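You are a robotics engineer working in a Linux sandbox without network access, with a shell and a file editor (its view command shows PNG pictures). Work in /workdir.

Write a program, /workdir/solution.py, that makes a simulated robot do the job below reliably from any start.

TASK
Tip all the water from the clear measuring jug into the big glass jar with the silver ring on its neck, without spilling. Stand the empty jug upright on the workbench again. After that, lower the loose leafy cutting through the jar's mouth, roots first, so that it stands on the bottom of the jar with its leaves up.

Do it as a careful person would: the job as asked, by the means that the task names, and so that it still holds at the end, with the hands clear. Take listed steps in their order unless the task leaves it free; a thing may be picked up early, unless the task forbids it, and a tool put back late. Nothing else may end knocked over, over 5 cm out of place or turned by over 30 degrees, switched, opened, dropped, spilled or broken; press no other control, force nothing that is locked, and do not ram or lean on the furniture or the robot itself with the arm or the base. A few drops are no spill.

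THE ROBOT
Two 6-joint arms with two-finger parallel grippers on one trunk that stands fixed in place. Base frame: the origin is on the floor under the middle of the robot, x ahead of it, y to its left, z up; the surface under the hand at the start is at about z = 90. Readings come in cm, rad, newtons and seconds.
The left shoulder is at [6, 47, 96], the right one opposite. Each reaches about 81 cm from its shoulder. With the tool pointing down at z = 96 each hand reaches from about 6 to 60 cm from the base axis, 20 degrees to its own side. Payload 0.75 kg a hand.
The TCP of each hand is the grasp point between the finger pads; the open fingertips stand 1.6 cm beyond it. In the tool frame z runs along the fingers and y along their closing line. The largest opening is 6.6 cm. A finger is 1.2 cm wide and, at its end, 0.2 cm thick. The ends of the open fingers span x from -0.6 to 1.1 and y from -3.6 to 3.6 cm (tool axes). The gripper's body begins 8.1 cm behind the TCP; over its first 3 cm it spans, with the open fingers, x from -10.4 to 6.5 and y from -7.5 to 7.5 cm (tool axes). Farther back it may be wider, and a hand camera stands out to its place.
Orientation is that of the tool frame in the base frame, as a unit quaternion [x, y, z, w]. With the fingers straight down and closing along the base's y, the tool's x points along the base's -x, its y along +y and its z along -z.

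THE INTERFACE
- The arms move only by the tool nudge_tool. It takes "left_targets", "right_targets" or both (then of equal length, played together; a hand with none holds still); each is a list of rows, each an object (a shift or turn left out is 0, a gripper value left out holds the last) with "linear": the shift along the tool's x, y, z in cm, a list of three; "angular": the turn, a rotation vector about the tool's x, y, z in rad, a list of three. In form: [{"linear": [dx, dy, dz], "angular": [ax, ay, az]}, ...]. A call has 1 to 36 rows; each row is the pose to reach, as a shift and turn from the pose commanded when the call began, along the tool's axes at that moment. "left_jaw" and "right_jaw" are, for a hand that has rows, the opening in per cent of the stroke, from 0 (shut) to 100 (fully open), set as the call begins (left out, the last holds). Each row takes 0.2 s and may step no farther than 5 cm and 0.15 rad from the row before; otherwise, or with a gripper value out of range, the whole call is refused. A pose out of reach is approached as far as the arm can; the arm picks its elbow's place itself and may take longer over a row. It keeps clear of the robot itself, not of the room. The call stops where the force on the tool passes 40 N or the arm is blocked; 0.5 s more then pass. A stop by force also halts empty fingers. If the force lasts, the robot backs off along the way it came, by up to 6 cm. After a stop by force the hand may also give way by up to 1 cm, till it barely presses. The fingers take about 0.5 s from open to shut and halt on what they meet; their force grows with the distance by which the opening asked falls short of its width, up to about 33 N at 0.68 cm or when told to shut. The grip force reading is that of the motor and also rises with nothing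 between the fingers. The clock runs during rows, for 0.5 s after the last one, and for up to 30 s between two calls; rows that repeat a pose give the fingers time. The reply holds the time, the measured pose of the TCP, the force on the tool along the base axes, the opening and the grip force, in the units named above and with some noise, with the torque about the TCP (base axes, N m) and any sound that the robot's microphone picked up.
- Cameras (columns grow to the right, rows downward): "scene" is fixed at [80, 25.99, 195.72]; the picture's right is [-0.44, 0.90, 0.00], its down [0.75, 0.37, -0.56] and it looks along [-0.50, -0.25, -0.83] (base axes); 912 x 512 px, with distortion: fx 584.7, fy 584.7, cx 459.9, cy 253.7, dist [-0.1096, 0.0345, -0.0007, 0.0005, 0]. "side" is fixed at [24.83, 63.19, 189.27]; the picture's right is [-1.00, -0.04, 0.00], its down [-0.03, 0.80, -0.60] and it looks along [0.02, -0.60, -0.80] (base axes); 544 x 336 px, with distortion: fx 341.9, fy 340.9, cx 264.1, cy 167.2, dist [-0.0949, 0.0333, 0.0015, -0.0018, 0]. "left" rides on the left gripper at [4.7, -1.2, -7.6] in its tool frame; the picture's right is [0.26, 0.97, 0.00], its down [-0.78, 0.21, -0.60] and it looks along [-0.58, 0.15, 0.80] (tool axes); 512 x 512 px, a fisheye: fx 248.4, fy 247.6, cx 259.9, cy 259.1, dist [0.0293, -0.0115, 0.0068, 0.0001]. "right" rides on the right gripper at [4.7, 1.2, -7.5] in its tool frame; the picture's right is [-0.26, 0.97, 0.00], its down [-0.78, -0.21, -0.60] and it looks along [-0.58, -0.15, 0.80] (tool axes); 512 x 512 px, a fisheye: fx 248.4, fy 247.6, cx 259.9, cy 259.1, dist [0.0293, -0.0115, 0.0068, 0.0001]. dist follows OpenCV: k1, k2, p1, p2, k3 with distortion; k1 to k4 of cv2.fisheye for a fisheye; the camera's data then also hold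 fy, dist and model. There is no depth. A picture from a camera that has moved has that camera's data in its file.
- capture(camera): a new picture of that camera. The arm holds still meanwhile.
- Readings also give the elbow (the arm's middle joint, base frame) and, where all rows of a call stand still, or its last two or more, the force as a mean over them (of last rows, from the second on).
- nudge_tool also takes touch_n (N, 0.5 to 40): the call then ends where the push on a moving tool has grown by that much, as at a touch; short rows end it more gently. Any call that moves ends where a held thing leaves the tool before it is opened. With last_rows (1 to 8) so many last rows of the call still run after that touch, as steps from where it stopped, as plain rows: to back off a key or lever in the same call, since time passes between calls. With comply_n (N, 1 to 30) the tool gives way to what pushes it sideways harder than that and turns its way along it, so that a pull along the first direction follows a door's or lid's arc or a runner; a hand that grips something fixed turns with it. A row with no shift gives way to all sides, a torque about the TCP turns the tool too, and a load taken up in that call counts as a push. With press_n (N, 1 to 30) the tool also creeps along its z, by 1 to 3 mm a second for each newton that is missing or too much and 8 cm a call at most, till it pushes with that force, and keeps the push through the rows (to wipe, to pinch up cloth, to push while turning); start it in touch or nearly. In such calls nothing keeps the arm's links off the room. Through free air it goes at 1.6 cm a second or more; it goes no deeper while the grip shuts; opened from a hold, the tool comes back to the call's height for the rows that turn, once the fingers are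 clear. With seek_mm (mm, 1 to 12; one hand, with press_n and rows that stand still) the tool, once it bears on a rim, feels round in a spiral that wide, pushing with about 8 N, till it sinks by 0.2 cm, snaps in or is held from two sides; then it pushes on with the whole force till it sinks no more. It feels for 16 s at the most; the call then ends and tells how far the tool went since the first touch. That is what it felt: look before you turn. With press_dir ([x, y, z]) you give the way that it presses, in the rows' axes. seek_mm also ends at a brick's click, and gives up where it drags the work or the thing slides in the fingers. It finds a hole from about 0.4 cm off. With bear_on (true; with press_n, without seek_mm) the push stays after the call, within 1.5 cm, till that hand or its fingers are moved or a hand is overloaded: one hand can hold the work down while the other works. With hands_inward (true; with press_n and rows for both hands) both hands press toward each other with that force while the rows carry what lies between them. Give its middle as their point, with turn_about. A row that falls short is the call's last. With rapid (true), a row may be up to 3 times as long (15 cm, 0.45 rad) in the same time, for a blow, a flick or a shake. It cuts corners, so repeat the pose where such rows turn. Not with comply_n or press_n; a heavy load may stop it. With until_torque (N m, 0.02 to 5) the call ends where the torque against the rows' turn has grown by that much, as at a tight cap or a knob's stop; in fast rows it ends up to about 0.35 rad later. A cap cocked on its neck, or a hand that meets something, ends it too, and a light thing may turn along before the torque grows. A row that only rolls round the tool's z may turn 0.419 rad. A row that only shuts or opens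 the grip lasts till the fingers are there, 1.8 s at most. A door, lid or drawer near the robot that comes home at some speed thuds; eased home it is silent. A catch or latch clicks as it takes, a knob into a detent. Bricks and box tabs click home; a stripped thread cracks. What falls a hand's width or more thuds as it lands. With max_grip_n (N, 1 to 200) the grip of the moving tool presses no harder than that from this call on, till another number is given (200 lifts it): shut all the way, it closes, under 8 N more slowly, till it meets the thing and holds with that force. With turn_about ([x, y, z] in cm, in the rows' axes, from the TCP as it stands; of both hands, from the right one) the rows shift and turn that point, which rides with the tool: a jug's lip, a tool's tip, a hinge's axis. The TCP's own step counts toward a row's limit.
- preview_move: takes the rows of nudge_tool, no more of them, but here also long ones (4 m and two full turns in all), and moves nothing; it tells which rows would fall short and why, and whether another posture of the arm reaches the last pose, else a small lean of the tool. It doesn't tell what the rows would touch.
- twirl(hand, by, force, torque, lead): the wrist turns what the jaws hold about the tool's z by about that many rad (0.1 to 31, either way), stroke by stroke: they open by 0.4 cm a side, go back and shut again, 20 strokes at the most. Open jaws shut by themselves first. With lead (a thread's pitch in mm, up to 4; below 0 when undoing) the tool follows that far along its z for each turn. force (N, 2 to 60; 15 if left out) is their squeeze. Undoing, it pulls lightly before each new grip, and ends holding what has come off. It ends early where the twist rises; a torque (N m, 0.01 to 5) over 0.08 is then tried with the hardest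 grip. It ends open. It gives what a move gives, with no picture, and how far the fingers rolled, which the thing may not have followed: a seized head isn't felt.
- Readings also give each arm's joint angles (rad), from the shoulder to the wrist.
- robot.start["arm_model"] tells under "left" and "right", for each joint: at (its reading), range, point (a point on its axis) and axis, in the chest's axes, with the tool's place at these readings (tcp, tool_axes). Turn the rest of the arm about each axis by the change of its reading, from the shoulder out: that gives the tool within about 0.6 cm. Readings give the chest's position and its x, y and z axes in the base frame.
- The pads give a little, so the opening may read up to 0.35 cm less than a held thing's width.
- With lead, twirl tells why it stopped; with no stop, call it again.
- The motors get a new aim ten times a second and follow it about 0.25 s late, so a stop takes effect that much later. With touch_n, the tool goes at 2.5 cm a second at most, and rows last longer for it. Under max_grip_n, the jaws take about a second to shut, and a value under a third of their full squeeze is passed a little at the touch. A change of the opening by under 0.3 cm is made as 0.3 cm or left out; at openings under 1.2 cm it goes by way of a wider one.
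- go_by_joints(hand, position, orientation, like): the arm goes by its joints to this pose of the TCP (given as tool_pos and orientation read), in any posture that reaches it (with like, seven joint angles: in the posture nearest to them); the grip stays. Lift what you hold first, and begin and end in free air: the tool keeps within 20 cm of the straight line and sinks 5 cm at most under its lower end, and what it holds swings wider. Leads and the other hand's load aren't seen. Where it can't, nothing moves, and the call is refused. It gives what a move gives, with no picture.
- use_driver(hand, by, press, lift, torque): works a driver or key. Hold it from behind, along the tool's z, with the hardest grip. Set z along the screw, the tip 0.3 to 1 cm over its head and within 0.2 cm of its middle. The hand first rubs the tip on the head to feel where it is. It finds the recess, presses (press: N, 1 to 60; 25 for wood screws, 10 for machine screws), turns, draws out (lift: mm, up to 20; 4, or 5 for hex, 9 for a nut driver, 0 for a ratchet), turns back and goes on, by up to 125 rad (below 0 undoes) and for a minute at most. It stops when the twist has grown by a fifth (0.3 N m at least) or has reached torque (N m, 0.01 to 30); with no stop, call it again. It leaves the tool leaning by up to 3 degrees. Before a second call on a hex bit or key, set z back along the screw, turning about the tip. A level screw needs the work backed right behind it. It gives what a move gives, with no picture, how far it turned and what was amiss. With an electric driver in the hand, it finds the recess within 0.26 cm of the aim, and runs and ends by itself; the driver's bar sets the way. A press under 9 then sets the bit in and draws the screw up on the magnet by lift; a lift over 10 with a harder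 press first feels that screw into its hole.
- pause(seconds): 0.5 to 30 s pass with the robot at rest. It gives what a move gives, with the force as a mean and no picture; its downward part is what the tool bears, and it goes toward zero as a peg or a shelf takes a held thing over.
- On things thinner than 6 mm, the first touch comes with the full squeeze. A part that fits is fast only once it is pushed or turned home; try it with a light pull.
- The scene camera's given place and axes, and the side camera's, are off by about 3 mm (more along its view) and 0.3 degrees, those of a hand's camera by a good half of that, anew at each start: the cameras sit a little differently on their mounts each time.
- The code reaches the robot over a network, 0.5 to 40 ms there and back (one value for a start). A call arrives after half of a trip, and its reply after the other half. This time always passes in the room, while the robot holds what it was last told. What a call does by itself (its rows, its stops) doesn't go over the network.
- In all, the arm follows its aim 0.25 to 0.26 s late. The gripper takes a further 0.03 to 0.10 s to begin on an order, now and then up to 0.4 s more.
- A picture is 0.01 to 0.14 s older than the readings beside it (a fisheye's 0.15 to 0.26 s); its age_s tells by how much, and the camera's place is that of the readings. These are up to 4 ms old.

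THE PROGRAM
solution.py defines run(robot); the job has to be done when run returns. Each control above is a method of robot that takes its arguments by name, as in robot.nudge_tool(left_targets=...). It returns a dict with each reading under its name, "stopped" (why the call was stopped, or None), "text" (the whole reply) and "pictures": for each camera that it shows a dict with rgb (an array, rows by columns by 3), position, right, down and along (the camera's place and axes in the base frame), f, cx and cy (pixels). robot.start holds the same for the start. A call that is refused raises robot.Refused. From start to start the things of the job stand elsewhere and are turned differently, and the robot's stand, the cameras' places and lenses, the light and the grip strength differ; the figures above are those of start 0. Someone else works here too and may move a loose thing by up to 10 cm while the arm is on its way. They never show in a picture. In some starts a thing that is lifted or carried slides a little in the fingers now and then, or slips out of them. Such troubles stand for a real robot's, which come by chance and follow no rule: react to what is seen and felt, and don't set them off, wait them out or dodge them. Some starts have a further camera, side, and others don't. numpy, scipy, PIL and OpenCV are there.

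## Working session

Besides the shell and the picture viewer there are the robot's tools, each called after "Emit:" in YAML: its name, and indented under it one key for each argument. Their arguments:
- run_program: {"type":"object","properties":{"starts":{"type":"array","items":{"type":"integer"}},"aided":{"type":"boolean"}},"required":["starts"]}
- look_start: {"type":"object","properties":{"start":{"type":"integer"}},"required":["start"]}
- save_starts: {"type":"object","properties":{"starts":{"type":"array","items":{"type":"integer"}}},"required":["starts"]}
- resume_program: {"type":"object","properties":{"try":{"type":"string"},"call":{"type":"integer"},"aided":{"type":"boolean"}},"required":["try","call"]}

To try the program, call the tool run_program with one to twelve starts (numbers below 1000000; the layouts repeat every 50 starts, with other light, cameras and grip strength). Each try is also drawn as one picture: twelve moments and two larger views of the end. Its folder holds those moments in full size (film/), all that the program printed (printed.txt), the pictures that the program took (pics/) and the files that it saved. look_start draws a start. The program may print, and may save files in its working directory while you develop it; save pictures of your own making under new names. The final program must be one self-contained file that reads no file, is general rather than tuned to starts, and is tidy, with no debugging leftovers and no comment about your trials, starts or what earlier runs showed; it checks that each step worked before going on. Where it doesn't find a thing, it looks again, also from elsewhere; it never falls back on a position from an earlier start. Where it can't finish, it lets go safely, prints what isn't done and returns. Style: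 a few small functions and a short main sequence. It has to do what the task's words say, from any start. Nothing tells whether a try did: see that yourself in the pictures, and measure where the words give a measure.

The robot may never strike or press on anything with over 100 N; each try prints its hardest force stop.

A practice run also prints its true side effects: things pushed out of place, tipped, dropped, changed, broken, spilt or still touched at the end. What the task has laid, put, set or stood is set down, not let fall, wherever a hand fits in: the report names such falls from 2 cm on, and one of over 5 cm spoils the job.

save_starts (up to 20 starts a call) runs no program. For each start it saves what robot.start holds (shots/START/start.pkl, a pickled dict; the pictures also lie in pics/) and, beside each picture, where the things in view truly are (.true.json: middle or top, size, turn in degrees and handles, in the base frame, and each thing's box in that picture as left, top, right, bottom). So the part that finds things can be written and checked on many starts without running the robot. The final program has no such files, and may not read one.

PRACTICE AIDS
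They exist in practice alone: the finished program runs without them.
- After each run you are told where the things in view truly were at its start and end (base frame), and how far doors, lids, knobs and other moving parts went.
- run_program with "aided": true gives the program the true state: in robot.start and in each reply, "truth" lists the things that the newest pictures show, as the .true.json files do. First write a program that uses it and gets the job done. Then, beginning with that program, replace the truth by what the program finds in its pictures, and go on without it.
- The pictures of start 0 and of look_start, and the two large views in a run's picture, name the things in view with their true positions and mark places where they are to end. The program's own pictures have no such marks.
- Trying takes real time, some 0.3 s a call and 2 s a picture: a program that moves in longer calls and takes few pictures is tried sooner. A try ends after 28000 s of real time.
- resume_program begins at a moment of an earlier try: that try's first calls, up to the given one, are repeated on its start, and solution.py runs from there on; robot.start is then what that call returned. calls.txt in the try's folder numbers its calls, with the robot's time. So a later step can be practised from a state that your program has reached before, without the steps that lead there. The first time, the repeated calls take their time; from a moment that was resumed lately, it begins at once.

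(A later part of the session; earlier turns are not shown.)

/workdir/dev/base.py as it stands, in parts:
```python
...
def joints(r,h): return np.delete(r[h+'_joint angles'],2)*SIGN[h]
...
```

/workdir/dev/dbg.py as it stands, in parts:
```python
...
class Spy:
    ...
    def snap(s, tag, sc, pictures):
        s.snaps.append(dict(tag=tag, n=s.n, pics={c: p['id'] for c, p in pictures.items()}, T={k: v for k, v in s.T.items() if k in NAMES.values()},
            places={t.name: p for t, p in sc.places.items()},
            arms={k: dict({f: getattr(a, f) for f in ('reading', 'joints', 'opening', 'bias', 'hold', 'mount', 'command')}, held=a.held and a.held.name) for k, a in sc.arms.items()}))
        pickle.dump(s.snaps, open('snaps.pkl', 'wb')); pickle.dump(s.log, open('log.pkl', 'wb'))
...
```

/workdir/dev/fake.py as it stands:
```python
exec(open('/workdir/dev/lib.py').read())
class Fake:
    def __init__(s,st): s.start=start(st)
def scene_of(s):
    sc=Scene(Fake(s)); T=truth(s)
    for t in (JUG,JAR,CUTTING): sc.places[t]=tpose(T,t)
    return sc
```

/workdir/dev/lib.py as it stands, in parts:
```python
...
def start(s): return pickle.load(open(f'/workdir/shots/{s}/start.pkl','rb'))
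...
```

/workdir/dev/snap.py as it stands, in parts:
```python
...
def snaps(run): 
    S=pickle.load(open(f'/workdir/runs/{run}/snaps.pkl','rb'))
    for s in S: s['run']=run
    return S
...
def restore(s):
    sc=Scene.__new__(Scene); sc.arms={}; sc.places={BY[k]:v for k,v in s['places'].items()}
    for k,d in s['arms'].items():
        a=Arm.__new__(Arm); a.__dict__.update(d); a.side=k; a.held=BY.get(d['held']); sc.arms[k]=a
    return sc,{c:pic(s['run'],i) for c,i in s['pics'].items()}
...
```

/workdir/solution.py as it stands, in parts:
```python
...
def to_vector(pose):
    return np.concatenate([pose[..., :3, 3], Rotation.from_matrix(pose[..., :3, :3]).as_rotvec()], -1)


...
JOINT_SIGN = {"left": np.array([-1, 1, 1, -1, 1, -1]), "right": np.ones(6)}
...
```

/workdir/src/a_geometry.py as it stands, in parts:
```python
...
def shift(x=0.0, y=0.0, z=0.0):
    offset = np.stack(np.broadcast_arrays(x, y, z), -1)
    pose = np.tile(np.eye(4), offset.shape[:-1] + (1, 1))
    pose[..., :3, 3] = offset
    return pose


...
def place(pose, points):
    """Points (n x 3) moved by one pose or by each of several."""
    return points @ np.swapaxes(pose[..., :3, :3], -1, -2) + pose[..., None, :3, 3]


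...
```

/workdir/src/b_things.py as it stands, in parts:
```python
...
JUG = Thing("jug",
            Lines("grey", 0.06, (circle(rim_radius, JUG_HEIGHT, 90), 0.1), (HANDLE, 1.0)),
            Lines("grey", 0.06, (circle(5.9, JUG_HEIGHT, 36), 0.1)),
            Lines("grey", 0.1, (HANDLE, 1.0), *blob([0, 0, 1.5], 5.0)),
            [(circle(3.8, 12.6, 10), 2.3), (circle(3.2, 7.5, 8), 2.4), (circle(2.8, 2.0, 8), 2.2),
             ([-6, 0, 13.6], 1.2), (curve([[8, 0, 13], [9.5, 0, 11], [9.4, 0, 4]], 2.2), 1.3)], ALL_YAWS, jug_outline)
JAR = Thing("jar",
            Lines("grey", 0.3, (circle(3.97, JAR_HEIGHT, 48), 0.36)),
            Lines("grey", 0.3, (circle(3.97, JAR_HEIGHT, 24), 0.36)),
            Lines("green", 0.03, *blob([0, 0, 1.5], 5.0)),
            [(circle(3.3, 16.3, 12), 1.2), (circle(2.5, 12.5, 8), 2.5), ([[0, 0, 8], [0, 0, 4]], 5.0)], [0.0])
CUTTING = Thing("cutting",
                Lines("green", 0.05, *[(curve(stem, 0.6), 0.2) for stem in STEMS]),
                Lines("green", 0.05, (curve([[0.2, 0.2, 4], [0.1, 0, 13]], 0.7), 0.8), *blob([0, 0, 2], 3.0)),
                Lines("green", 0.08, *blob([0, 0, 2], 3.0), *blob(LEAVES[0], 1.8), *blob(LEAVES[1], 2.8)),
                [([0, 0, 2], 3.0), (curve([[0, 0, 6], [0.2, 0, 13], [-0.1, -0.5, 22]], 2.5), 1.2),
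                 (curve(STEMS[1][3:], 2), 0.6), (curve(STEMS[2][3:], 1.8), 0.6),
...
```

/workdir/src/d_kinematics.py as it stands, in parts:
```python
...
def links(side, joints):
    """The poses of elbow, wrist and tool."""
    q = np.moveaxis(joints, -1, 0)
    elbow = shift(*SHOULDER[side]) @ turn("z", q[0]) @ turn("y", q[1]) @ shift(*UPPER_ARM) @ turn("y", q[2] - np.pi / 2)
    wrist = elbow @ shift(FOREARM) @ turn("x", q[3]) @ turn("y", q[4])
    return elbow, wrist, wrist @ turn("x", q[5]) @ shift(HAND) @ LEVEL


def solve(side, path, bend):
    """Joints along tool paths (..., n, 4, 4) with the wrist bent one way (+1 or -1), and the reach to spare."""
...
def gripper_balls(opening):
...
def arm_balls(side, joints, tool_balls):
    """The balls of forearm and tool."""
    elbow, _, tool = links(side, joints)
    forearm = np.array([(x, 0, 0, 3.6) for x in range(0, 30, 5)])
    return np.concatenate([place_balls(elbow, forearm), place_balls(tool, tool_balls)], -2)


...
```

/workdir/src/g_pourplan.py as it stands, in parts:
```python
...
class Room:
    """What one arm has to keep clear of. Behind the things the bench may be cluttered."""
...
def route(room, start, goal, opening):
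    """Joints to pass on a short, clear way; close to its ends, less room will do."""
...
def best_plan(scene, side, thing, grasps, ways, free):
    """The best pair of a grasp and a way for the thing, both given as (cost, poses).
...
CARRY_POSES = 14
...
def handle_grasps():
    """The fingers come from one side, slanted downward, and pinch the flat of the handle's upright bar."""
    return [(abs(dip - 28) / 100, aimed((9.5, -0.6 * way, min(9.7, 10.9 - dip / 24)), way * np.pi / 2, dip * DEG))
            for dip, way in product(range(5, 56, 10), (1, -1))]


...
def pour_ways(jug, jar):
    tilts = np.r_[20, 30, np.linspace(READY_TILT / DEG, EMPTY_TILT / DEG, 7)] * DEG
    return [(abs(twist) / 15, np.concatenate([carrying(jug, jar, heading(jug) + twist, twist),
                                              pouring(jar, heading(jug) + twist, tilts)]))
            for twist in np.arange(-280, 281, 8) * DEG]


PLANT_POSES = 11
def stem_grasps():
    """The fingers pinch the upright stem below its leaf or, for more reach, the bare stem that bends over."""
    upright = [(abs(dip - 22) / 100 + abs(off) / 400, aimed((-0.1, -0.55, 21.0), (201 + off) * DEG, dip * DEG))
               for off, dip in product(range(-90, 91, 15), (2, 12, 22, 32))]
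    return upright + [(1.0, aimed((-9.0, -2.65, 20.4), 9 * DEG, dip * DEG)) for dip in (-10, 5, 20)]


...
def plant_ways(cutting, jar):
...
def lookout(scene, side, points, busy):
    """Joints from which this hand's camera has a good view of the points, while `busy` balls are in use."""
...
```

Emit:
run_program:
  starts: [3,9,12,21]
  aided: true

```text
start 3: the program ran to its end; ended at 145 s after 141 calls; force stops 0; side effects: none; picture: runs/009_start3/film.png
truly, at the start (base frame, cm): measuring jug middle [30.6, 19.7, 97.2], turned -82.0 degrees; big mason jar middle [40.7, -2.7, 98.7], turned -111.0 degrees; workbench top top [58.5, -23.0, 90.0], turned -90.0 degrees; pothos cutting middle [33.5, -18.7, 103.9], turned -19.0 degrees; mason jar top [40.7, -2.7, 90.4], turned -111.0 degrees; bottle opener middle [35.5, 55.4, 90.6], turned -146.0 degrees; key ring middle [38.7, 57.5, 90.3], turned to -0.5 degrees (shut -5.0, open 150.0); case clip middle [47.8, 57.1, 91.3], turned to -0.0 degrees (shut 0.0, open 90.0); pliers middle [51.4, -49.1, 90.8], turned -90.0 degrees; 4 mm heat-shrink tube middle [50.8, 52.6, 90.7], turned -90.0 degrees; 4 mm heat-shrink tube middle [51.0, 53.1, 90.7], turned -90.0 degrees; 4 mm heat-shrink tube middle [51.1, 53.5, 90.7], turned -90.0 degrees; 4 mm heat-shrink tube middle [51.0, 53.9, 90.7], turned -90.0 degrees; 4 mm heat-shrink tube middle [51.1, 54.3, 90.7], turned -90.0 degrees; 4 mm heat-shrink tube middle [51.0, 54.7, 90.7], turned -90.0 degrees; 4 mm heat-shrink tube middle [50.9, 55.1, 90.7], turned -89.0 degrees
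truly, at the end (base frame, cm): measuring jug middle [30.6, 19.9, 97.2], turned -73.0 degrees; big mason jar middle [40.7, -2.7, 98.7], turned -111.0 degrees; workbench top top [58.5, -23.0, 90.0], turned -90.0 degrees; pothos cutting middle [37.3, 0.3, 104.3], turned -68.0 degrees; mason jar top [40.7, -2.7, 90.4], turned -111.0 degrees; jar ring middle [40.7, -2.7, 106.6], turned -111.0 degrees; second drone motor middle [51.7, -13.7, 91.9], turned to -0.0 degrees (shut 0.0, open 360.0); clockwise orange propeller middle [56.2, -5.6, 90.4], turned -90.0 degrees; red battery lead middle [59.8, 7.6, 100.0]; black battery lead middle [60.3, 7.5, 100.3]; wire offcut middle [53.8, 4.3, 90.1], turned -110.0 degrees; wire offcut middle [52.6, 6.8, 90.1], turned -60.0 degrees; balance lead middle [61.0, 7.3, 97.9]; pack C yellow plug middle [60.0, 11.8, 101.0], turned 5.0 degrees; battery pack middle [60.0, 5.0, 93.7], turned -90.0 degrees; pack C white balance plug middle [61.0, 9.8, 97.8], turned 0.0 degrees
truly, parts that move: key ring turns from -5 (shut) to 150 (open) degrees: -0.5 at the start, -0.5 to -0.5 on the way, -0.5 at the end; case clip turns from 0 (shut) to 90 (open) degrees: -0 at the start, -0 to -0 on the way, -0 at the end; second drone motor turns from 0 (shut) to 360 (open) degrees: -0 at the start, -0 to -0 on the way, -0 at the end; second drone motor turns from 0 (shut) to 360 (open) degrees: -0 at the start, -0 to -0 on the way, -0 at the end; second drone motor turns from 0 (shut) to 360 (open) degrees: -0 at the start, -0 to -0 on the way, -0 at the end; kitchen scale tare button slides from 0 (shut) to 2 (open) mm: -0 at the start, -0 to -0 on the way, -0 at the end; second drone motor turns from 0 (shut) to 360 (open) degrees: -0 at the start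, -0 to -0 on the way, -0 at the end; second drone motor turns from 0 (shut) to 360 (open) degrees: -0 at the start, -0 to -0 on the way, -0 at the end
cutting/right:0.94*0.3 
     w 0.0 root vs jar [ -1.99 -15.93   6.99] true [ -1.93 -15.69   6.98] grasp [-0.25  0.11  0.87  0.09  4.13 -7.41] bias [-0.04 -0.05  0.21  1.44  0.98  2.68] ([33.9, -18.4, 110.9], -21.0, 1, 96.9)
105 cover jar/scene:0.95*1.0 jar/side:0.97*1.0 jar/left:0.90*1.0 jar/right:0.00*0.0 cutting/scene:0.96*1.0 cutting/side:0.83*1.0 cutting/left:0.90*0.4 cutting/right:0.97*0.5 
     w 0.0 root vs jar [-0.45 -0.43 20.8 ] true [-0.17 -0.26 21.07] grasp [-0.37  0.17  1.03 -1.38  1.98 -9.02] bias [-0.46  0.24 -0.1   2.01 -0.58  1.77] ([36.6, 0.7, 124.8], -69.0, 2, 110.6)
 miss [ 0.28  0.41 -1.06]
 miss [ 0.01 -0.03  0.06]
112 ch18.6 jar/scene:0.95*1.0 jar/left:0.92*1.0 cutting/scene:0.92*1.0 cutting/left:0.83*0.5 
     w 0.0 root vs jar [ 0.05 -0.16 18.33] true [-0.07  0.09 18.62] grasp [-0.35  0.15  1.01 -2.66  2.51 -9.88] bias [-0.1   0.23  0.07  0.42 -0.14  1.19] ([37.3, 0.7, 122.6], -68.0, 1, 108.6)
 miss [-0.23  0.03  0.52]
 miss [-0.04  0.09  0.01]
118 ch18.6 jar/scene:0.96*1.0 jar/left:0.93*1.0 cutting/scene:0.90*1.0 cutting/left:0.86*0.5 
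     w 0.0 root vs jar [-0.04 -0.05 18.73] true [ 0.01 -0.05 18.98] grasp [ -0.32   0.12   0.99  -3.33   2.3  -10.32] bias [-0.15  0.31  0.1   0.2   0.08  0.62] ([37.1, 0.9, 122.8], -68.0, 1, 108.8)
 miss [ 0.13  0.14 -2.14]
 miss [ 0.06  0.03 -0.  ]
122 ch15.5 jar/scene:0.98*1.0 jar/left:0.96*1.0 cutting/scene:0.90*1.0 cutting/left:0.78*0.6 
     w 0.0 root vs jar [ 0.17 -0.13 15.73] true [ 0.39 -0.01 15.89] grasp [ -0.27   0.09   0.98  -4.11   1.86 -10.34] bias [-0.24  0.35  0.05  0.24  0.16  0.05] ([37.3, 0.8, 119.7], -67.0, 1, 105.7)
 miss [-0.16 -0.13  0.15]
 miss [-0.03  0.06  0.62]
129 ch11 jar/scene:0.98*1.0 jar/left:0.98*1.0 cutting/scene:0.83*1.0 cutting/left:0.80*0.9 
     w 0.0 root vs jar [ 0.04 -0.28 11.43] true [ 0.3  -0.03 11.62] grasp [ -0.3    0.08   0.98  -3.71   1.55 -10.17] bias [ 0.1   0.31 -0.01 -0.13  0.09 -0.22] ([37.2, 0.5, 115.5], -67.0, 1, 101.6)
134 cdown jar/scene:0.90*0.9 jar/side:0.98*0.9 jar/left:0.64*0.8 jar/right:0.71*1.0 cutting/scene:0.86*1.0 cutting/side:0.53*0.9 cutting/left:0.37*0.9 cutting/right:0.66*0.5 
     w 0.0 root vs jar [ 0.03 -0.71  0.41] true [ 0.13 -0.45  0.48] grasp [-0.37  0.13  1.04 -2.21  0.51 -8.4 ] bias [ 0.27  0.24 -0.2   1.56  0.63  1.14] ([37.2, 0.5, 104.3], -68.0, 1, 90.2)
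136 copen ([36.9, 0.4, 104.3], -68.0, 1, 90.2) ([40.7, -2.7, 98.7], -111.0, 0, 90.0)
141 cend ([37.3, 0.3, 104.3], -68.0, 0, 90.4) ([40.7, -2.7, 98.7], -111.0, 0, 90.0)

start 9: the program crashed; ended at 98 s after 89 calls; force stops 0; side effects: none; picture: runs/009_start9/film.png
truly, at the start (base frame, cm): measuring jug middle [37.1, 33.8, 97.2], turned -5.0 degrees; big mason jar middle [42.6, 18.0, 98.7], turned -31.0 degrees; workbench top top [58.5, -13.0, 90.0], turned -90.0 degrees; pothos cutting middle [31.6, -17.2, 103.9], turned -80.0 degrees; mason jar top [42.6, 18.0, 90.4], turned -31.0 degrees; bottle opener middle [35.5, 65.4, 90.6], turned -146.0 degrees; jar ring middle [42.6, 18.0, 106.6], turned -31.0 degrees; key ring middle [38.7, 67.5, 90.3], turned to -0.5 degrees (shut -5.0, open 150.0); pliers middle [51.4, -39.1, 90.8], turned -90.0 degrees; kitchen scale tare button middle [53.9, 36.5, 91.9], slid to -0.0 (shut 0.0, open 0.2); case clip middle [47.8, 67.1, 91.3], turned to -0.0 degrees (shut 0.0, open 90.0); 4 mm heat-shrink tube middle [51.1, 63.5, 90.7], turned -90.0 degrees; 4 mm heat-shrink tube middle [51.0, 63.9, 90.7], turned -90.0 degrees; 4 mm heat-shrink tube middle [51.1, 64.3, 90.7], turned -90.0 degrees; sponge middle [58.0, -48.5, 91.6]; 4 mm heat-shrink tube middle [51.0, 64.7, 90.7], turned -90.0 degrees
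truly, at the end (base frame, cm): measuring jug middle [37.2, 33.5, 97.2], turned -5.0 degrees; big mason jar middle [42.6, 18.0, 98.7], turned -31.0 degrees; workbench top top [58.5, -13.0, 90.0], turned -90.0 degrees; pothos cutting middle [31.6, -17.2, 103.9], turned -80.0 degrees; mason jar top [42.6, 18.0, 90.4], turned -31.0 degrees; jar ring middle [42.6, 18.0, 106.6], turned -31.0 degrees; second drone motor middle [51.7, -3.7, 91.9], turned to -0.0 degrees (shut 0.0, open 360.0); clockwise orange propeller middle [56.2, 4.4, 90.4], turned -90.0 degrees; red battery lead middle [59.8, 17.6, 100.0]; black battery lead middle [60.3, 17.5, 100.3]; second drone motor middle [51.7, -21.2, 91.9], turned to -0.0 degrees (shut 0.0, open 360.0); battery pack middle [60.0, 15.0, 93.7], turned -90.0 degrees; balance lead middle [61.0, 17.3, 97.9]; pack C yellow plug middle [60.0, 21.8, 101.0], turned 5.0 degrees; unfinished drone middle [60.8, -9.7, 93.3], turned 0.0 degrees; pack C white balance plug middle [61.0, 19.8, 97.8], turned 0.0 degrees
truly, parts that move: key ring turns from -5 (shut) to 150 (open) degrees: -0.5 at the start, -0.5 to -0.5 on the way, -0.5 at the end; kitchen scale tare button slides from 0 (shut) to 2 (open) mm: -0 at the start, -0 to -0 on the way, -0 at the end; case clip turns from 0 (shut) to 90 (open) degrees: -0 at the start, -0 to -0 on the way, -0 at the end; second drone motor turns from 0 (shut) to 360 (open) degrees: -0 at the start, -0 to -0 on the way, -0 at the end; second drone motor turns from 0 (shut) to 360 (open) degrees: -0 at the start, -0 to -0 on the way, -0 at the end; second drone motor turns from 0 (shut) to 360 (open) degrees: -0 at the start, -0 to -0 on the way, -0 at the end; battery tin latch turns from 0 (shut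) to 100 (open) degrees: -0 at the start, -0 to -0 on the way, -0 at the end; second drone motor turns from 0 (shut) to 360 (open) degrees: -0 at the start, -0 to -0 on the way, -0 at the end
)
40 tilt40 tool in jug vs plan [ 0.12  0.26  0.13  2.62  0.3  -3.09] w 0.94 lip [ 1.82  1.62 19.45] liperr [ 0.34  0.22 -0.91] ([50.0, 29.3, 110.4], 60.0, 45, 99.1)
47 tilt54 tool in jug vs plan [ 0.16  0.24  0.09  2.48  0.35 -2.76] w 0.94 lip [ 0.98  1.02 19.31] liperr [ 0.48  0.29 -0.69] ([49.0, 28.2, 112.7], 60.0, 58, 101.4)
53 tilt78 tool in jug vs plan [ 0.33 -0.03  0.17  3.16  0.34 -2.87] w 0.91 lip [ 0.89  1.26 19.96] liperr [ 0.75  0.39 -0.19] ([47.5, 26.6, 117.4], 75.0, 82, 107.5)
56 tilt102 tool in jug vs plan [ 0.3  -0.24  0.22  2.88  0.33 -2.01] w 0.91 lip [ 1.15  0.93 19.98] liperr [0.6  0.13 0.33] ([45.9, 23.0, 120.2], -127.0, 106, 109.7)
61 above tool in jug vs plan [-0.22  0.3  -0.09  1.54  0.2  -0.98] w 0.91 lip [-14.46  16.45  19.72] liperr [-0.18 -0.26 -0.63] ([37.0, 33.9, 102.9], -4.0, 3, 95.2)
64 low tool in jug vs plan [-0.18  0.32 -0.12  1.23  0.34 -1.27] w 0.91 lip [-14.25  16.38  14.91] liperr [-0.2  -0.17 -0.64] ([37.2, 33.6, 98.1], -5.0, 3, 90.4)
66 down tool in jug vs plan [-0.18  0.32 -0.14 -0.42  0.1  -0.36] w 0.91 lip [-13.95  16.27  14.42] liperr [-0.07  0.02 -0.14] ([37.2, 33.5, 97.2], -5.0, 0, 90.0)
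70 left ([37.2, 33.5, 97.2], -5.0, 0, 90.0) ([42.6, 18.0, 98.7], -31.0, 0, 90.0)
82 between ([31.6, -17.2, 103.9], -80.0, 0, 90.0) ([42.6, 18.0, 98.7], -31.0, 0, 90.0)
plan left 0.12809215278904676 [-9.   -2.65 20.4 ]
Traceback (most recent call last):
  File "solution.py", line 860, in run
    sc.travel(A,plan.joints[0]); look('cpre',('scene','side',A.side),CUTTING)
    ~~~~~~~~~^^^^^^^^^^^^^^^^^^
  File "solution.py", line 564, in travel
    arm.swing(joints)
    ~~~~~~~~~^^^^^^^^
  File "solution.py", line 524, in swing
    reply = self.robot.go_by_joints(
  File "solution.py", line 806, in f
    s.n += 1; r = getattr(s.r, k)(**a); s.see(r)
                  ~~~~~~~~~~~~~~~^^^^^
Refused: it found no way there; nothing moved

start 12: the program ran to its end; ended at 138 s after 140 calls; force stops 0; side effects: none; picture: runs/009_start12/film.png
truly, at the start (base frame, cm): measuring jug middle [42.5, 22.6, 97.2], turned 180.0 degrees; big mason jar middle [44.3, -1.6, 98.7], turned 67.0 degrees; workbench top top [63.5, -23.0, 90.0], turned -90.0 degrees; pothos cutting middle [35.8, -22.3, 103.9], turned -53.0 degrees; mason jar top [44.3, -1.6, 90.4], turned 67.0 degrees; bottle opener middle [40.5, 55.4, 90.6], turned -146.0 degrees; case clip middle [52.8, 57.1, 91.3], turned to -0.0 degrees (shut 0.0, open 90.0); pliers middle [56.4, -49.1, 90.8], turned -90.0 degrees; 4 mm heat-shrink tube middle [55.8, 52.6, 90.7], turned -90.0 degrees; 4 mm heat-shrink tube middle [56.0, 53.1, 90.7], turned -90.0 degrees; 4 mm heat-shrink tube middle [56.1, 53.5, 90.7], turned -90.0 degrees; 4 mm heat-shrink tube middle [56.0, 53.9, 90.7], turned -90.0 degrees; 4 mm heat-shrink tube middle [56.1, 54.3, 90.7], turned -90.0 degrees; 4 mm heat-shrink tube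 middle [56.0, 54.7, 90.7], turned -90.0 degrees; 4 mm heat-shrink tube middle [55.9, 55.1, 90.7], turned -89.0 degrees; 4 mm heat-shrink tube middle [55.8, 55.5, 90.7], turned -90.0 degrees
truly, at the end (base frame, cm): measuring jug middle [42.5, 22.9, 97.2], turned -178.0 degrees; big mason jar middle [44.4, -1.5, 98.7], turned 65.0 degrees; workbench top top [63.5, -23.0, 90.0], turned -90.0 degrees; pothos cutting middle [42.1, 2.6, 104.3], turned -87.0 degrees; mason jar top [44.4, -1.5, 90.4], turned 65.0 degrees; jar ring middle [44.4, -1.5, 106.6], turned 65.0 degrees; second drone motor middle [56.7, -13.7, 91.9], turned to -0.0 degrees (shut 0.0, open 360.0); red battery lead middle [64.8, 7.6, 100.0]; clockwise orange propeller middle [61.2, -5.6, 90.4], turned -90.0 degrees; black battery lead middle [65.3, 7.5, 100.3]; wire offcut middle [57.6, 6.8, 90.1], turned -60.0 degrees; balance lead middle [66.0, 7.3, 97.9]; pack C yellow plug middle [65.0, 11.8, 101.0], turned 5.0 degrees; battery pack middle [65.0, 5.0, 93.7], turned -90.0 degrees; pack C white balance plug middle [66.0, 9.8, 97.8], turned 0.0 degrees; second drone motor middle [56.7, -31.2, 91.9], turned to -0.0 degrees (shut 0.0, open 360.0)
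truly, parts that move: case clip turns from 0 (shut) to 90 (open) degrees: -0 at the start, -0 to -0 on the way, -0 at the end; second drone motor turns from 0 (shut) to 360 (open) degrees: -0 at the start, -0 to -0 on the way, -0 at the end; kitchen scale tare button slides from 0 (shut) to 2 (open) mm: -0 at the start, -0 to -0 on the way, -0 at the end; second drone motor turns from 0 (shut) to 360 (open) degrees: -0 at the start, -0 to -0 on the way, -0 at the end; second drone motor turns from 0 (shut) to 360 (open) degrees: -0 at the start, -0 to -0 on the way, -0 at the end; second drone motor turns from 0 (shut) to 360 (open) degrees: -0 at the start, -0 to -0 on the way, -0 at the end
.0 cutting/left:0.90*1.0 cutting/right:0.98*0.5 
     w 0.0 root vs jar [ -5.54 -22.96   4.89] true [ -5.61 -22.88   4.8 ] grasp [ 0.27 -0.21  0.52  1.61 -0.31 -6.24] bias [-0.25 -0.28 -0.09  2.78 -0.16 -0.43] ([35.7, -21.9, 109.0], -53.0, 5, 94.4)
101 cover jar/scene:0.93*1.0 jar/side:0.97*1.0 jar/left:0.36*1.0 jar/right:0.00*0.0 cutting/scene:0.92*1.0 cutting/side:0.81*1.0 cutting/left:0.04*0.3 cutting/right:0.98*0.6 
     w 0.0 root vs jar [-0.33  1.08 20.91] true [-0.06  1.37 21.18] grasp [ 0.26 -0.2   0.55  3.01  0.37 -5.99] bias [-0.7   0.02 -0.75  0.05 -1.7  -1.1 ] ([41.0, 3.4, 125.1], -79.0, 3, 110.7)
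 miss [ 0.26  0.24 -1.13]
 miss [0.06 0.07 0.25]
108 ch18.6 jar/scene:0.93*1.0 jar/left:0.34*1.0 cutting/scene:0.91*1.0 cutting/left:0.06*0.5 
     w 0.0 root vs jar [-0.01  0.76 17.67] true [ 0.34 -0.26 19.28] grasp [ 0.18 -0.22  0.62  1.6   0.95 -5.5 ] bias [ 0.31  0.46 -0.29  0.47 -0.17 -0.63] ([42.0, 2.9, 123.0], -83.0, 2, 108.8)
 miss [ 0.12  0.02 -0.28]
 miss [-0.07 -0.02  0.09]
114 ch18.6 jar/scene:0.97*1.0 jar/left:0.38*1.0 cutting/scene:0.90*1.0 cutting/left:0.08*0.5 
     w 0.0 root vs jar [-0.05 -0.25 18.61] true [ 0.24 -1.6  20.44] grasp [ 0.1  -0.24  0.68  0.43  0.21 -4.95] bias [ 0.34  0.52 -0.23  0.37  0.25 -0.73] ([42.0, 1.8, 124.1], -82.0, 3, 109.9)
 miss [-0.11 -0.08  0.53]
 miss [-0.06 -0.17 -0.02]
121 ch15.5 jar/scene:0.96*1.0 jar/left:0.38*1.0 cutting/scene:0.91*1.0 cutting/left:0.08*0.6 
     w 0.0 root vs jar [-0.31  0.4  15.74] true [-0.06 -0.26 16.89] grasp [ 0.05 -0.26  0.79  0.88  1.3  -5.48] bias [ 0.19  0.27 -0.44 -0.13 -0.36  0.74] ([42.1, 1.5, 121.1], -81.0, 4, 106.7)
 miss [ 0.36  0.12 -1.45]
 miss [-0.12 -0.01  0.12]
128 ch11 jar/scene:0.96*1.0 jar/left:0.41*1.0 cutting/scene:0.92*1.0 cutting/left:0.15*0.9 
     w 0.0 root vs jar [-0.38  0.44 11.13] true [ 0.11 -0.62 12.24] grasp [ 0.01 -0.27  0.88  1.4   1.95 -6.16] bias [ 0.16  0.23 -0.33 -0.16 -0.21  0.92] ([42.1, 1.6, 116.3], -81.0, 2, 102.2)
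133 cdown jar/scene:0.98*0.9 jar/side:0.99*0.9 jar/left:0.19*1.0 jar/right:0.72*1.0 cutting/scene:0.95*0.9 cutting/side:0.64*1.0 cutting/left:0.38*1.0 cutting/right:0.72*0.5 
     w 0.0 root vs jar [ 0.17 -1.38  2.18] true [ 0.16 -1.14  2.35] grasp [ 0.23 -0.2   0.61  2.68  1.87 -7.54] bias [-0.58 -0.39 -0.44  1.45 -0.5  -0.06] ([42.1, 1.1, 106.4], -83.0, 2, 92.1)
135 copen ([42.3, 2.7, 104.3], -88.0, 0, 90.4) ([44.4, -1.5, 98.7], 65.0, 0, 90.0)
140 cend ([42.1, 2.6, 104.3], -87.0, 0, 90.4) ([44.4, -1.5, 98.7], 65.0, 0, 90.0)

start 21: the program crashed; ended at 8 s after 6 calls; force stops 0; side effects: none; picture: runs/009_start21/film.png
truly, at the start (base frame, cm): measuring jug middle [29.0, 28.0, 97.2], turned 115.0 degrees; big mason jar middle [36.5, 5.7, 98.7], turned -115.0 degrees; workbench top top [58.5, -18.0, 90.0], turned -90.0 degrees; pothos cutting middle [29.7, -21.0, 103.9], turned 66.0 degrees; mason jar top [36.5, 5.7, 90.4], turned -115.0 degrees; bottle opener middle [35.5, 60.4, 90.6], turned -146.0 degrees; pliers middle [51.4, -44.1, 90.8], turned -90.0 degrees; case clip middle [47.8, 62.1, 91.3], turned to -0.0 degrees (shut 0.0, open 90.0); 4 mm heat-shrink tube middle [50.8, 57.6, 90.7], turned -90.0 degrees; 4 mm heat-shrink tube middle [51.0, 58.1, 90.7], turned -90.0 degrees; 4 mm heat-shrink tube middle [51.0, 57.4, 90.4], turned -90.0 degrees; 4 mm heat-shrink tube middle [51.1, 58.5, 90.7], turned -90.0 degrees; 4 mm heat-shrink tube middle [51.0, 58.9, 90.7], turned -90.0 degrees; 4 mm heat-shrink tube middle [51.1, 59.3, 90.7], turned -90.0 degrees; 4 mm heat-shrink tube middle [51.0, 59.7, 90.7], turned -90.0 degrees; 4 mm heat-shrink tube middle [50.9, 60.1, 90.7], turned -89.0 degrees
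truly, at the end (base frame, cm): measuring jug middle [29.0, 28.0, 97.2], turned 115.0 degrees; big mason jar middle [36.5, 5.7, 98.7], turned -115.0 degrees; workbench top top [58.5, -18.0, 90.0], turned -90.0 degrees; pothos cutting middle [29.7, -21.0, 103.9], turned 66.0 degrees; mason jar top [36.5, 5.7, 90.4], turned -115.0 degrees; bottle opener middle [35.5, 60.4, 90.6], turned -146.0 degrees; case clip middle [47.8, 62.1, 91.3], turned to -0.0 degrees (shut 0.0, open 90.0); 4 mm heat-shrink tube middle [50.8, 57.6, 90.7], turned -90.0 degrees; 4 mm heat-shrink tube middle [51.0, 58.1, 90.7], turned -90.0 degrees; 4 mm heat-shrink tube middle [51.0, 57.4, 90.4], turned -90.0 degrees; 4 mm heat-shrink tube middle [51.1, 58.5, 90.7], turned -90.0 degrees; 4 mm heat-shrink tube middle [51.0, 58.9, 90.7], turned -90.0 degrees; jar ring middle [36.5, 5.7, 106.6], turned -115.0 degrees; 4 mm heat-shrink tube middle [51.1, 59.3, 90.7], turned -90.0 degrees; 4 mm heat-shrink tube middle [51.0, 59.7, 90.7], turned -90.0 degrees; 4 mm heat-shrink tube middle [50.9, 60.1, 90.7], turned -89.0 degrees
truly, parts that move: case clip turns from 0 (shut) to 90 (open) degrees: -0 at the start, -0 to -0 on the way, -0 at the end; second drone motor turns from 0 (shut) to 360 (open) degrees: -0 at the start, -0 to -0 on the way, -0 at the end
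   call 1 nudge_tool ['left hand out of reach, approached as far as the arm can: row 4 (row 4: joint 5 at its end (1 is at the shoulder); short by 0.7 cm and 0.0 rad)']
   call 2 nudge_tool ['right hand out of reach, approached as far as the arm can: row 4 (row 4: joint 5 at its end (1 is at the shoulder); short by 0.8 cm and 0.0 rad)']
plan 0.9349766804410702 slant 65.0
Traceback (most recent call last):
  File "solution.py", line 835, in run
    sc.travel(R,lookout(sc,'right',np.vstack([place(jar,JAR.lines.points),place(plan.way[k],JUG.lines.points)]),np.vstack([arm_balls('left',plan.joints[k+1:],gripper_balls(1))])))
    ~~~~~~~~~^^^^^^^^^^^^^^^^^^^^^^^^^^^^^^^^^^^^^^^^^^^^^^^^^^^^^^^^^^^^^^^^^^^^^^^^^^^^^^^^^^^^^^^^^^^^^^^^^^^^^^^^^^^^^^^^^^^^^^^^^^^^^^^^^^^^^^^^^^^^^^^^^^^^^^^^^^^^^^^^^^^^^^
  File "solution.py", line 564, in travel
    arm.swing(joints)
    ~~~~~~~~~^^^^^^^^
  File "solution.py", line 524, in swing
    reply = self.robot.go_by_joints(
  File "solution.py", line 806, in f
    s.n += 1; r = getattr(s.r, k)(**a); s.see(r)
                  ~~~~~~~~~~~~~~~^^^^^
Refused: it found no way there; nothing moved
```

```bash
cd /workdir
cat > dev/t9.py <<'E'
exec(open('/workdir/dev/snap.py').read())
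sc=scene_of(21); jar=sc.places[JAR]
for side,a in sc.arms.items():
    a.reading=shift(z=9.3)@a.reading; a.joints=solve(side,a.reading[None],1)[0][0]; print(a.joints)
plan=best_plan(sc,'left',JUG,handle_grasps(),pour_ways(sc.places[JUG],jar),slice(1,CARRY_POSES)); k=CARRY_POSES+3
g=lookout(sc,'right',np.vstack([place(jar,JAR.lines.points),place(plan.way[k],JUG.lines.points)]),np.vstack([arm_balls('left',plan.joints[k+1:],gripper_balls(1))]))
def show(side,q,g,sc):
    for v in route(Room(sc,side),q,g,6.6):
        for j in np.linspace(q,v,int(np.max(abs(v-q))/.9)+2)[1:]:
            P=links(side,np.linspace(q,j,9))[2][:,:3,3]; print(j,P[-1],'sink',(min(P[0,2],P[-1,2])-P[:,2].min()).round(1)); q=j
show('right',sc.arms['right'].joints,g,sc)
s=snaps('009_start9')[-1]; sc,P=restore(s); jar=sc.places[JAR]
plan=best_plan(sc,'left',CUTTING,stem_grasps(),plant_ways(sc.places[CUTTING],jar),slice(1,PLANT_POSES)); print(); print(sc.arms['left'].joints)
show('left',sc.arms['left'].joints,plan.joints[0],sc)
print(start(3)['text'][:1500])
E
python3 dev/t9.py; tail -7 runs/009_start9/calls.txt; cat runs/009_start21/calls.txt
```

```text
[ 0.   -0.18  1.09  0.    2.24  0.  ]
[ 0.   -0.17  1.08 -0.    2.24 -0.  ]
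[ 0.12 -0.22  1.19  0.26  2.1   0.33] [ 30.46 -39.64 124.15] sink 0.0
[ 0.14 -0.05  1.1   0.47  1.96  0.83] [ 36.63 -34.14 122.97] sink 0.0
[0.17 0.12 1.02 0.68 1.82 1.33] [ 42.08 -28.52 121.76] sink 0.0
[0.47 0.32 0.99 1.3  1.44 1.87] [ 40.39  -8.29 125.77] sink 0.0

[ 0.   -0.41  1.4  -0.    1.9   0.01]
[-0.49 -0.21  1.47 -0.35  1.35 -0.2 ] [ 36.29  23.19 119.47] sink 0.0
[-0.99 -0.    1.55 -0.7   0.8  -0.41] [ 25.98   0.14 115.94] sink 0.0
[-1.12 -0.07  1.88 -0.48 -0.01 -0.46] [ 29.06  -0.21 114.79] sink 0.3
[-1.25 -0.13  2.2  -0.27 -0.82 -0.51] [ 24.45   3.68 118.22] sink 0.0
[-1.15  0.27  1.93  0.12 -0.81 -0.1 ] [ 27.93  -6.36 109.18] sink 0.0
t: 0.0
left_tool_pos: [30.03, 46.97, 115.8]
left_orientation: [-0.001, 1.0, 0.001, -0.003]
left_ft_force: [0.4, 0.1, -0.1]
left_moment: [0.04, -0.01, -0.01]
left_grip_width: 6.59
left_gripper_force: 0.1
left_joint angles: [0.002, -0.337, 0.0, 1.585, -0.002, 1.901, 0.002]
left_elbow: [1.7, 47.01, 126.3]
right_tool_pos: [30.01, -46.95, 115.88]
right_orientation: [-0.002, 1.0, 0.001, -0.003]
right_ft_force: [0.4, 0.0, -1.2]
right_moment: [0.0, -0.03, -0.02]
right_grip_width: 6.59
right_gripper_force: 0.0
right_joint angles: [0.0, -0.337, 0.0, 1.583, 0.002, 1.901, -0.003]
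right_elbow: [1.7, -46.99, 126.29]
chest position: [-0.0, -0.0, 96.01]
chest axes: [[1.0, 0.0, 0.0], [0.0, 1.0, 0.0], [0.0, 0.0, 1.0]]
82 88.1 s capture
83 89.9 s nudge_tool
84 91.4 s nudge_tool
85 94.0 s go_by_joints
86 95.4 s go_by_joints
87 96.8 s go_by_joints
88 98.1 s go_by_joints
1 1.4 s nudge_tool
2 2.7 s nudge_tool
3 4.5 s nudge_tool
4 6.9 s go_by_joints
5 8.1 s go_by_joints
```

```bash
cd /workdir; cat > dev/e6.py <<'E'
def run(robot):
    np.set_printoptions(precision=2,suppress=True)
    def q(r,side): return np.delete(r[side+'_joint angles'],2)*JOINT_SIGN[side]
    side='right'; cur=q(robot.start,side); print(cur, robot.start['right_tool_pos'])
    def go(j):
        pose=links(side,np.array(j))[2]
        try:
            r=robot.go_by_joints(hand=side,position=pose[:3,3].tolist(),orientation=Rotation.from_matrix(pose[:3,:3]).as_quat().tolist(),like=np.insert(j*JOINT_SIGN[side],2,0).tolist())
            print('ok',j,pose[:3,3],q(r,side)-j,r['t']); return True
        except robot.Refused as e: print('no',j,pose[:3,3],e)
    for j in ([0.17,0.12,1.02,0.68,1.82,1.33],[0.17,0.0,1.02,0.68,1.82,1.33],[0.47,0.32,0.99,1.3,1.44,1.87],[0.17,0.12,1.02,0.68,1.82,1.33],[0.14,-0.05,1.1,0.47,1.96,0.83],[0.17,0.12,1.02,0.68,1.82,1.33],[0,-.3,1.3,0,1.9,0],[0.47,0.32,0.99,1.3,1.44,1.87],[0,-.3,1.3,0,1.9,0],[0,-.3,1.3,0,1.9,2.8],[0,-.3,1.3,0,-.5,0],[0,-.3,1.3,2.5,1,-2.5]): go(np.array(j))
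E
cat src/*.py dev/e6.py > solution.py
```

```text
(no output)
```

Emit:
resume_program:
  try: "009_start21"
  call: 5
  aided: true

```text
start 21: the program ran to its end; ended at 25 s after 12 calls; force stops 0; side effects: none; picture: runs/010_start21/film.png
truly, at the start (base frame, cm): measuring jug middle [29.0, 28.0, 97.2], turned 115.0 degrees; big mason jar middle [36.5, 5.7, 98.7], turned -115.0 degrees; workbench top top [58.5, -18.0, 90.0], turned -90.0 degrees; pothos cutting middle [29.7, -21.0, 103.9], turned 66.0 degrees; mason jar top [36.5, 5.7, 90.4], turned -115.0 degrees; bottle opener middle [35.5, 60.4, 90.6], turned -146.0 degrees; pliers middle [51.4, -44.1, 90.8], turned -90.0 degrees; case clip middle [47.8, 62.1, 91.3], turned to -0.0 degrees (shut 0.0, open 90.0); 4 mm heat-shrink tube middle [50.8, 57.6, 90.7], turned -90.0 degrees; 4 mm heat-shrink tube middle [51.0, 58.1, 90.7], turned -90.0 degrees; 4 mm heat-shrink tube middle [51.0, 57.4, 90.4], turned -90.0 degrees; 4 mm heat-shrink tube middle [51.1, 58.5, 90.7], turned -90.0 degrees; 4 mm heat-shrink tube middle [51.0, 58.9, 90.7], turned -90.0 degrees; 4 mm heat-shrink tube middle [51.1, 59.3, 90.7], turned -90.0 degrees; 4 mm heat-shrink tube middle [51.0, 59.7, 90.7], turned -90.0 degrees; 4 mm heat-shrink tube middle [50.9, 60.1, 90.7], turned -89.0 degrees
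truly, at the end (base frame, cm): measuring jug middle [29.0, 28.0, 97.2], turned 115.0 degrees; big mason jar middle [36.5, 5.7, 98.7], turned -115.0 degrees; workbench top top [58.5, -18.0, 90.0], turned -90.0 degrees; pothos cutting middle [29.7, -21.0, 103.9], turned 66.0 degrees; mason jar top [36.5, 5.7, 90.4], turned -115.0 degrees; bottle opener middle [35.5, 60.4, 90.6], turned -146.0 degrees; case clip middle [47.8, 62.1, 91.3], turned to -0.0 degrees (shut 0.0, open 90.0); 4 mm heat-shrink tube middle [50.8, 57.6, 90.7], turned -90.0 degrees; 4 mm heat-shrink tube middle [51.0, 58.1, 90.7], turned -90.0 degrees; 4 mm heat-shrink tube middle [51.0, 57.4, 90.4], turned -90.0 degrees; 4 mm heat-shrink tube middle [51.1, 58.5, 90.7], turned -90.0 degrees; 4 mm heat-shrink tube middle [51.0, 58.9, 90.7], turned -90.0 degrees; 4 mm heat-shrink tube middle [51.1, 59.3, 90.7], turned -90.0 degrees; 4 mm heat-shrink tube middle [51.0, 59.7, 90.7], turned -90.0 degrees; 4 mm heat-shrink tube middle [50.9, 60.1, 90.7], turned -89.0 degrees; 4 mm heat-shrink tube middle [50.8, 60.5, 90.7], turned -90.0 degrees
truly, parts that move: case clip turns from 0 (shut) to 90 (open) degrees: -0 at the start, -0 to -0 on the way, -0 at the end; second drone motor turns from 0 (shut) to 360 (open) degrees: -0 at the start, -0 to -0 on the way, -0 at the end; second drone motor turns from 0 (shut) to 360 (open) degrees: -0 at the start, -0 to -0 on the way, -0 at the end; second drone motor turns from 0 (shut) to 360 (open) degrees: -0 at the start, -0 to -0 on the way, -0 at the end
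[ 0.26 -0.03  0.88  0.72  1.67  1.08] [37.17, -25.03, 133.54]
ok [0.17 0.12 1.02 0.68 1.82 1.33] [ 41.96 -28.48 121.87] [ 0.    0.   -0.01  0.   -0.   -0.01] 9.0
ok [0.17 0.   1.02 0.68 1.82 1.33] [ 38.64 -29.05 126.3 ] [ 0.    0.03  0.   -0.01 -0.   -0.  ] 9.9
no [0.47 0.32 0.99 1.3  1.44 1.87] [ 40.12  -8.27 125.89] it found no way there; nothing moved
ok [0.17 0.12 1.02 0.68 1.82 1.33] [ 41.96 -28.48 121.87] [-0.   -0.    0.01 -0.    0.   -0.  ] 10.8
ok [ 0.14 -0.05  1.1   0.47  1.96  0.83] [ 36.62 -34.23 123.13] [ 0.    0.03 -0.    0.   -0.    0.  ] 11.9
ok [0.17 0.12 1.02 0.68 1.82 1.33] [ 41.96 -28.48 121.87] [-0.    0.    0.01 -0.01  0.01 -0.01] 13.0
ok [ 0.  -0.3  1.3  0.   1.9  0. ] [ 32.85 -47.   123.24] [ 0.    0.02  0.    0.   -0.    0.  ] 14.7
no [0.47 0.32 0.99 1.3  1.44 1.87] [ 40.12  -8.27 125.89] it found no way there; nothing moved
ok [ 0.  -0.3  1.3  0.   1.9  0. ] [ 32.85 -47.   123.24] [ 0.    0.02  0.    0.   -0.    0.  ] 15.4
ok [ 0.  -0.3  1.3  0.   1.9  2.8] [ 32.85 -47.   123.24] [ 0.    0.02  0.01  0.   -0.   -0.01] 18.2
ok [ 0.  -0.3  1.3  0.  -0.5  0. ] [ 37.65 -47.   160.16] [-0.    0.    0.01  0.01  0.   -0.  ] 21.6
ok [ 0.  -0.3  1.3  2.5  1.  -2.5] [ 29.88 -36.94 159.79] [ 0.    0.   -0.   -0.01 -0.   -0.  ] 25.1
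```

```bash
cd /workdir; cat > dev/e6.py <<'E'
def run(robot):
    np.set_printoptions(precision=2,suppress=True)
    def q(r,side): return np.delete(r[side+'_joint angles'],2)*JOINT_SIGN[side]
    side='right'; S={'r':robot.start}
    def go(j,like=True):
        pose=links(side,np.array(j))[2]
        try:
            r=robot.go_by_joints(hand=side,position=pose[:3,3].tolist(),orientation=Rotation.from_matrix(pose[:3,:3]).as_quat().tolist(),**({'like':np.insert(j*JOINT_SIGN[side],2,0).tolist()} if like else {}))
            print('ok',j,pose[:3,3],abs(q(r,side)-j).max().round(2)); S['r']=r; S['p']=pose; return True
        except robot.Refused as e: print('no',j,pose[:3,3],str(e)[:12])
    g=np.array([0.47,0.32,0.99,1.3,1.44,1.87]); a=np.array([0.17,0.12,1.02,0.68,1.82,1.33])
    go(a)
    v=to_vector(inv(S['p'])@links(side,g)[2]); print(robot.preview_move(right_targets=[{'linear':v[:3].tolist(),'angular':v[3:].tolist()}])['text'])
    for d in ([0,-.15,0,0,0,0],[0,0,0,0,0,-.5],[0,0,0,0,0,.5],[.2,0,0,0,0,0],[-.2,0,0,0,0,0],[0,0,0,0,-.4,0],[0,-.05,0,0,0,0],[0,0,0,0,0,0]): go(g+d)
    go(g,False)
E
cat src/*.py dev/e6.py > solution.py
```

```text
(no output)
```

Emit:
resume_program:
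  try: "009_start21"
  call: 5
  aided: true

```text
start 21: the program ran to its end; ended at 19 s after 11 calls; force stops 0; side effects: none; picture: runs/011_start21/film.png
truly, at the start (base frame, cm): measuring jug middle [29.0, 28.0, 97.2], turned 115.0 degrees; big mason jar middle [36.5, 5.7, 98.7], turned -115.0 degrees; workbench top top [58.5, -18.0, 90.0], turned -90.0 degrees; pothos cutting middle [29.7, -21.0, 103.9], turned 66.0 degrees; mason jar top [36.5, 5.7, 90.4], turned -115.0 degrees; bottle opener middle [35.5, 60.4, 90.6], turned -146.0 degrees; pliers middle [51.4, -44.1, 90.8], turned -90.0 degrees; case clip middle [47.8, 62.1, 91.3], turned to -0.0 degrees (shut 0.0, open 90.0); 4 mm heat-shrink tube middle [50.8, 57.6, 90.7], turned -90.0 degrees; 4 mm heat-shrink tube middle [51.0, 58.1, 90.7], turned -90.0 degrees; 4 mm heat-shrink tube middle [51.0, 57.4, 90.4], turned -90.0 degrees; 4 mm heat-shrink tube middle [51.1, 58.5, 90.7], turned -90.0 degrees; 4 mm heat-shrink tube middle [51.0, 58.9, 90.7], turned -90.0 degrees; 4 mm heat-shrink tube middle [51.1, 59.3, 90.7], turned -90.0 degrees; 4 mm heat-shrink tube middle [51.0, 59.7, 90.7], turned -90.0 degrees; 4 mm heat-shrink tube middle [50.9, 60.1, 90.7], turned -89.0 degrees
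truly, at the end (base frame, cm): measuring jug middle [29.0, 28.0, 97.2], turned 115.0 degrees; big mason jar middle [36.5, 5.7, 98.7], turned -115.0 degrees; workbench top top [58.5, -18.0, 90.0], turned -90.0 degrees; pothos cutting middle [29.7, -21.0, 103.9], turned 66.0 degrees; mason jar top [36.5, 5.7, 90.4], turned -115.0 degrees; jar ring middle [36.5, 5.7, 106.6], turned -115.0 degrees; second drone motor middle [51.7, -8.7, 91.9], turned to -0.0 degrees (shut 0.0, open 360.0); bottle opener middle [35.5, 60.4, 90.6], turned -146.0 degrees; black battery lead middle [60.3, 12.5, 100.3]; red battery lead middle [59.8, 12.6, 100.0]; second drone motor middle [51.7, -26.2, 91.9], turned to -0.0 degrees (shut 0.0, open 360.0); case clip middle [47.8, 62.1, 91.3], turned to -0.0 degrees (shut 0.0, open 90.0); clockwise orange propeller middle [56.2, -0.6, 90.4], turned -90.0 degrees; 4 mm heat-shrink tube middle [50.8, 57.6, 90.7], turned -90.0 degrees; 4 mm heat-shrink tube middle [51.0, 58.1, 90.7], turned -90.0 degrees; 4 mm heat-shrink tube middle [51.0, 57.4, 90.4], turned -90.0 degrees
truly, parts that move: case clip turns from 0 (shut) to 90 (open) degrees: -0 at the start, -0 to -0 on the way, -0 at the end; second drone motor turns from 0 (shut) to 360 (open) degrees: -0 at the start, -0 to -0 on the way, -0 at the end; second drone motor turns from 0 (shut) to 360 (open) degrees: -0 at the start, -0 to -0 on the way, -0 at the end; second drone motor turns from 0 (shut) to 360 (open) degrees: -0 at the start, -0 to -0 on the way, -0 at the end; bottom right parts cabinet drawer slides from 0 (shut) to 125 (open) mm: 0 at the start, 0 to 0 on the way, 0 at the end; top right parts cabinet drawer slides from 0 (shut) to 125 (open) mm: 0 at the start, 0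 to 0 on the way, 0 at the end; top middle parts cabinet drawer slides from 0 (shut) to 125 (open) mm: 0 at the start, 0 to 0 on the way, 0 at the end
ok [0.17 0.12 1.02 0.68 1.82 1.33] [ 41.96 -28.48 121.87] 0.01
every row is in reach
ok [0.47 0.17 0.99 1.3  1.44 1.87] [ 35.66 -10.54 132.72] 0.02
ok [0.47 0.32 0.99 1.3  1.44 1.37] [ 40.12  -8.27 125.89] 0.01
ok [0.47 0.32 0.99 1.3  1.44 2.37] [ 40.12  -8.27 125.89] 0.01
ok [0.67 0.32 0.99 1.3  1.44 1.87] [ 31.75  -2.26 125.89] 0.01
ok [0.27 0.32 0.99 1.3  1.44 1.87] [ 47.14 -15.82 125.89] 0.01
ok [0.47 0.32 0.99 1.3  1.04 1.87] [ 47.55  -7.28 128.49] 0.01
ok [0.47 0.27 0.99 1.3  1.44 1.87] [ 38.74  -8.97 128.25] 0.03
ok [0.47 0.32 0.99 1.3  1.44 1.87] [ 40.12  -8.27 125.89] 0.01
ok [0.47 0.32 0.99 1.3  1.44 1.87] [ 40.12  -8.27 125.89] 0.01
```

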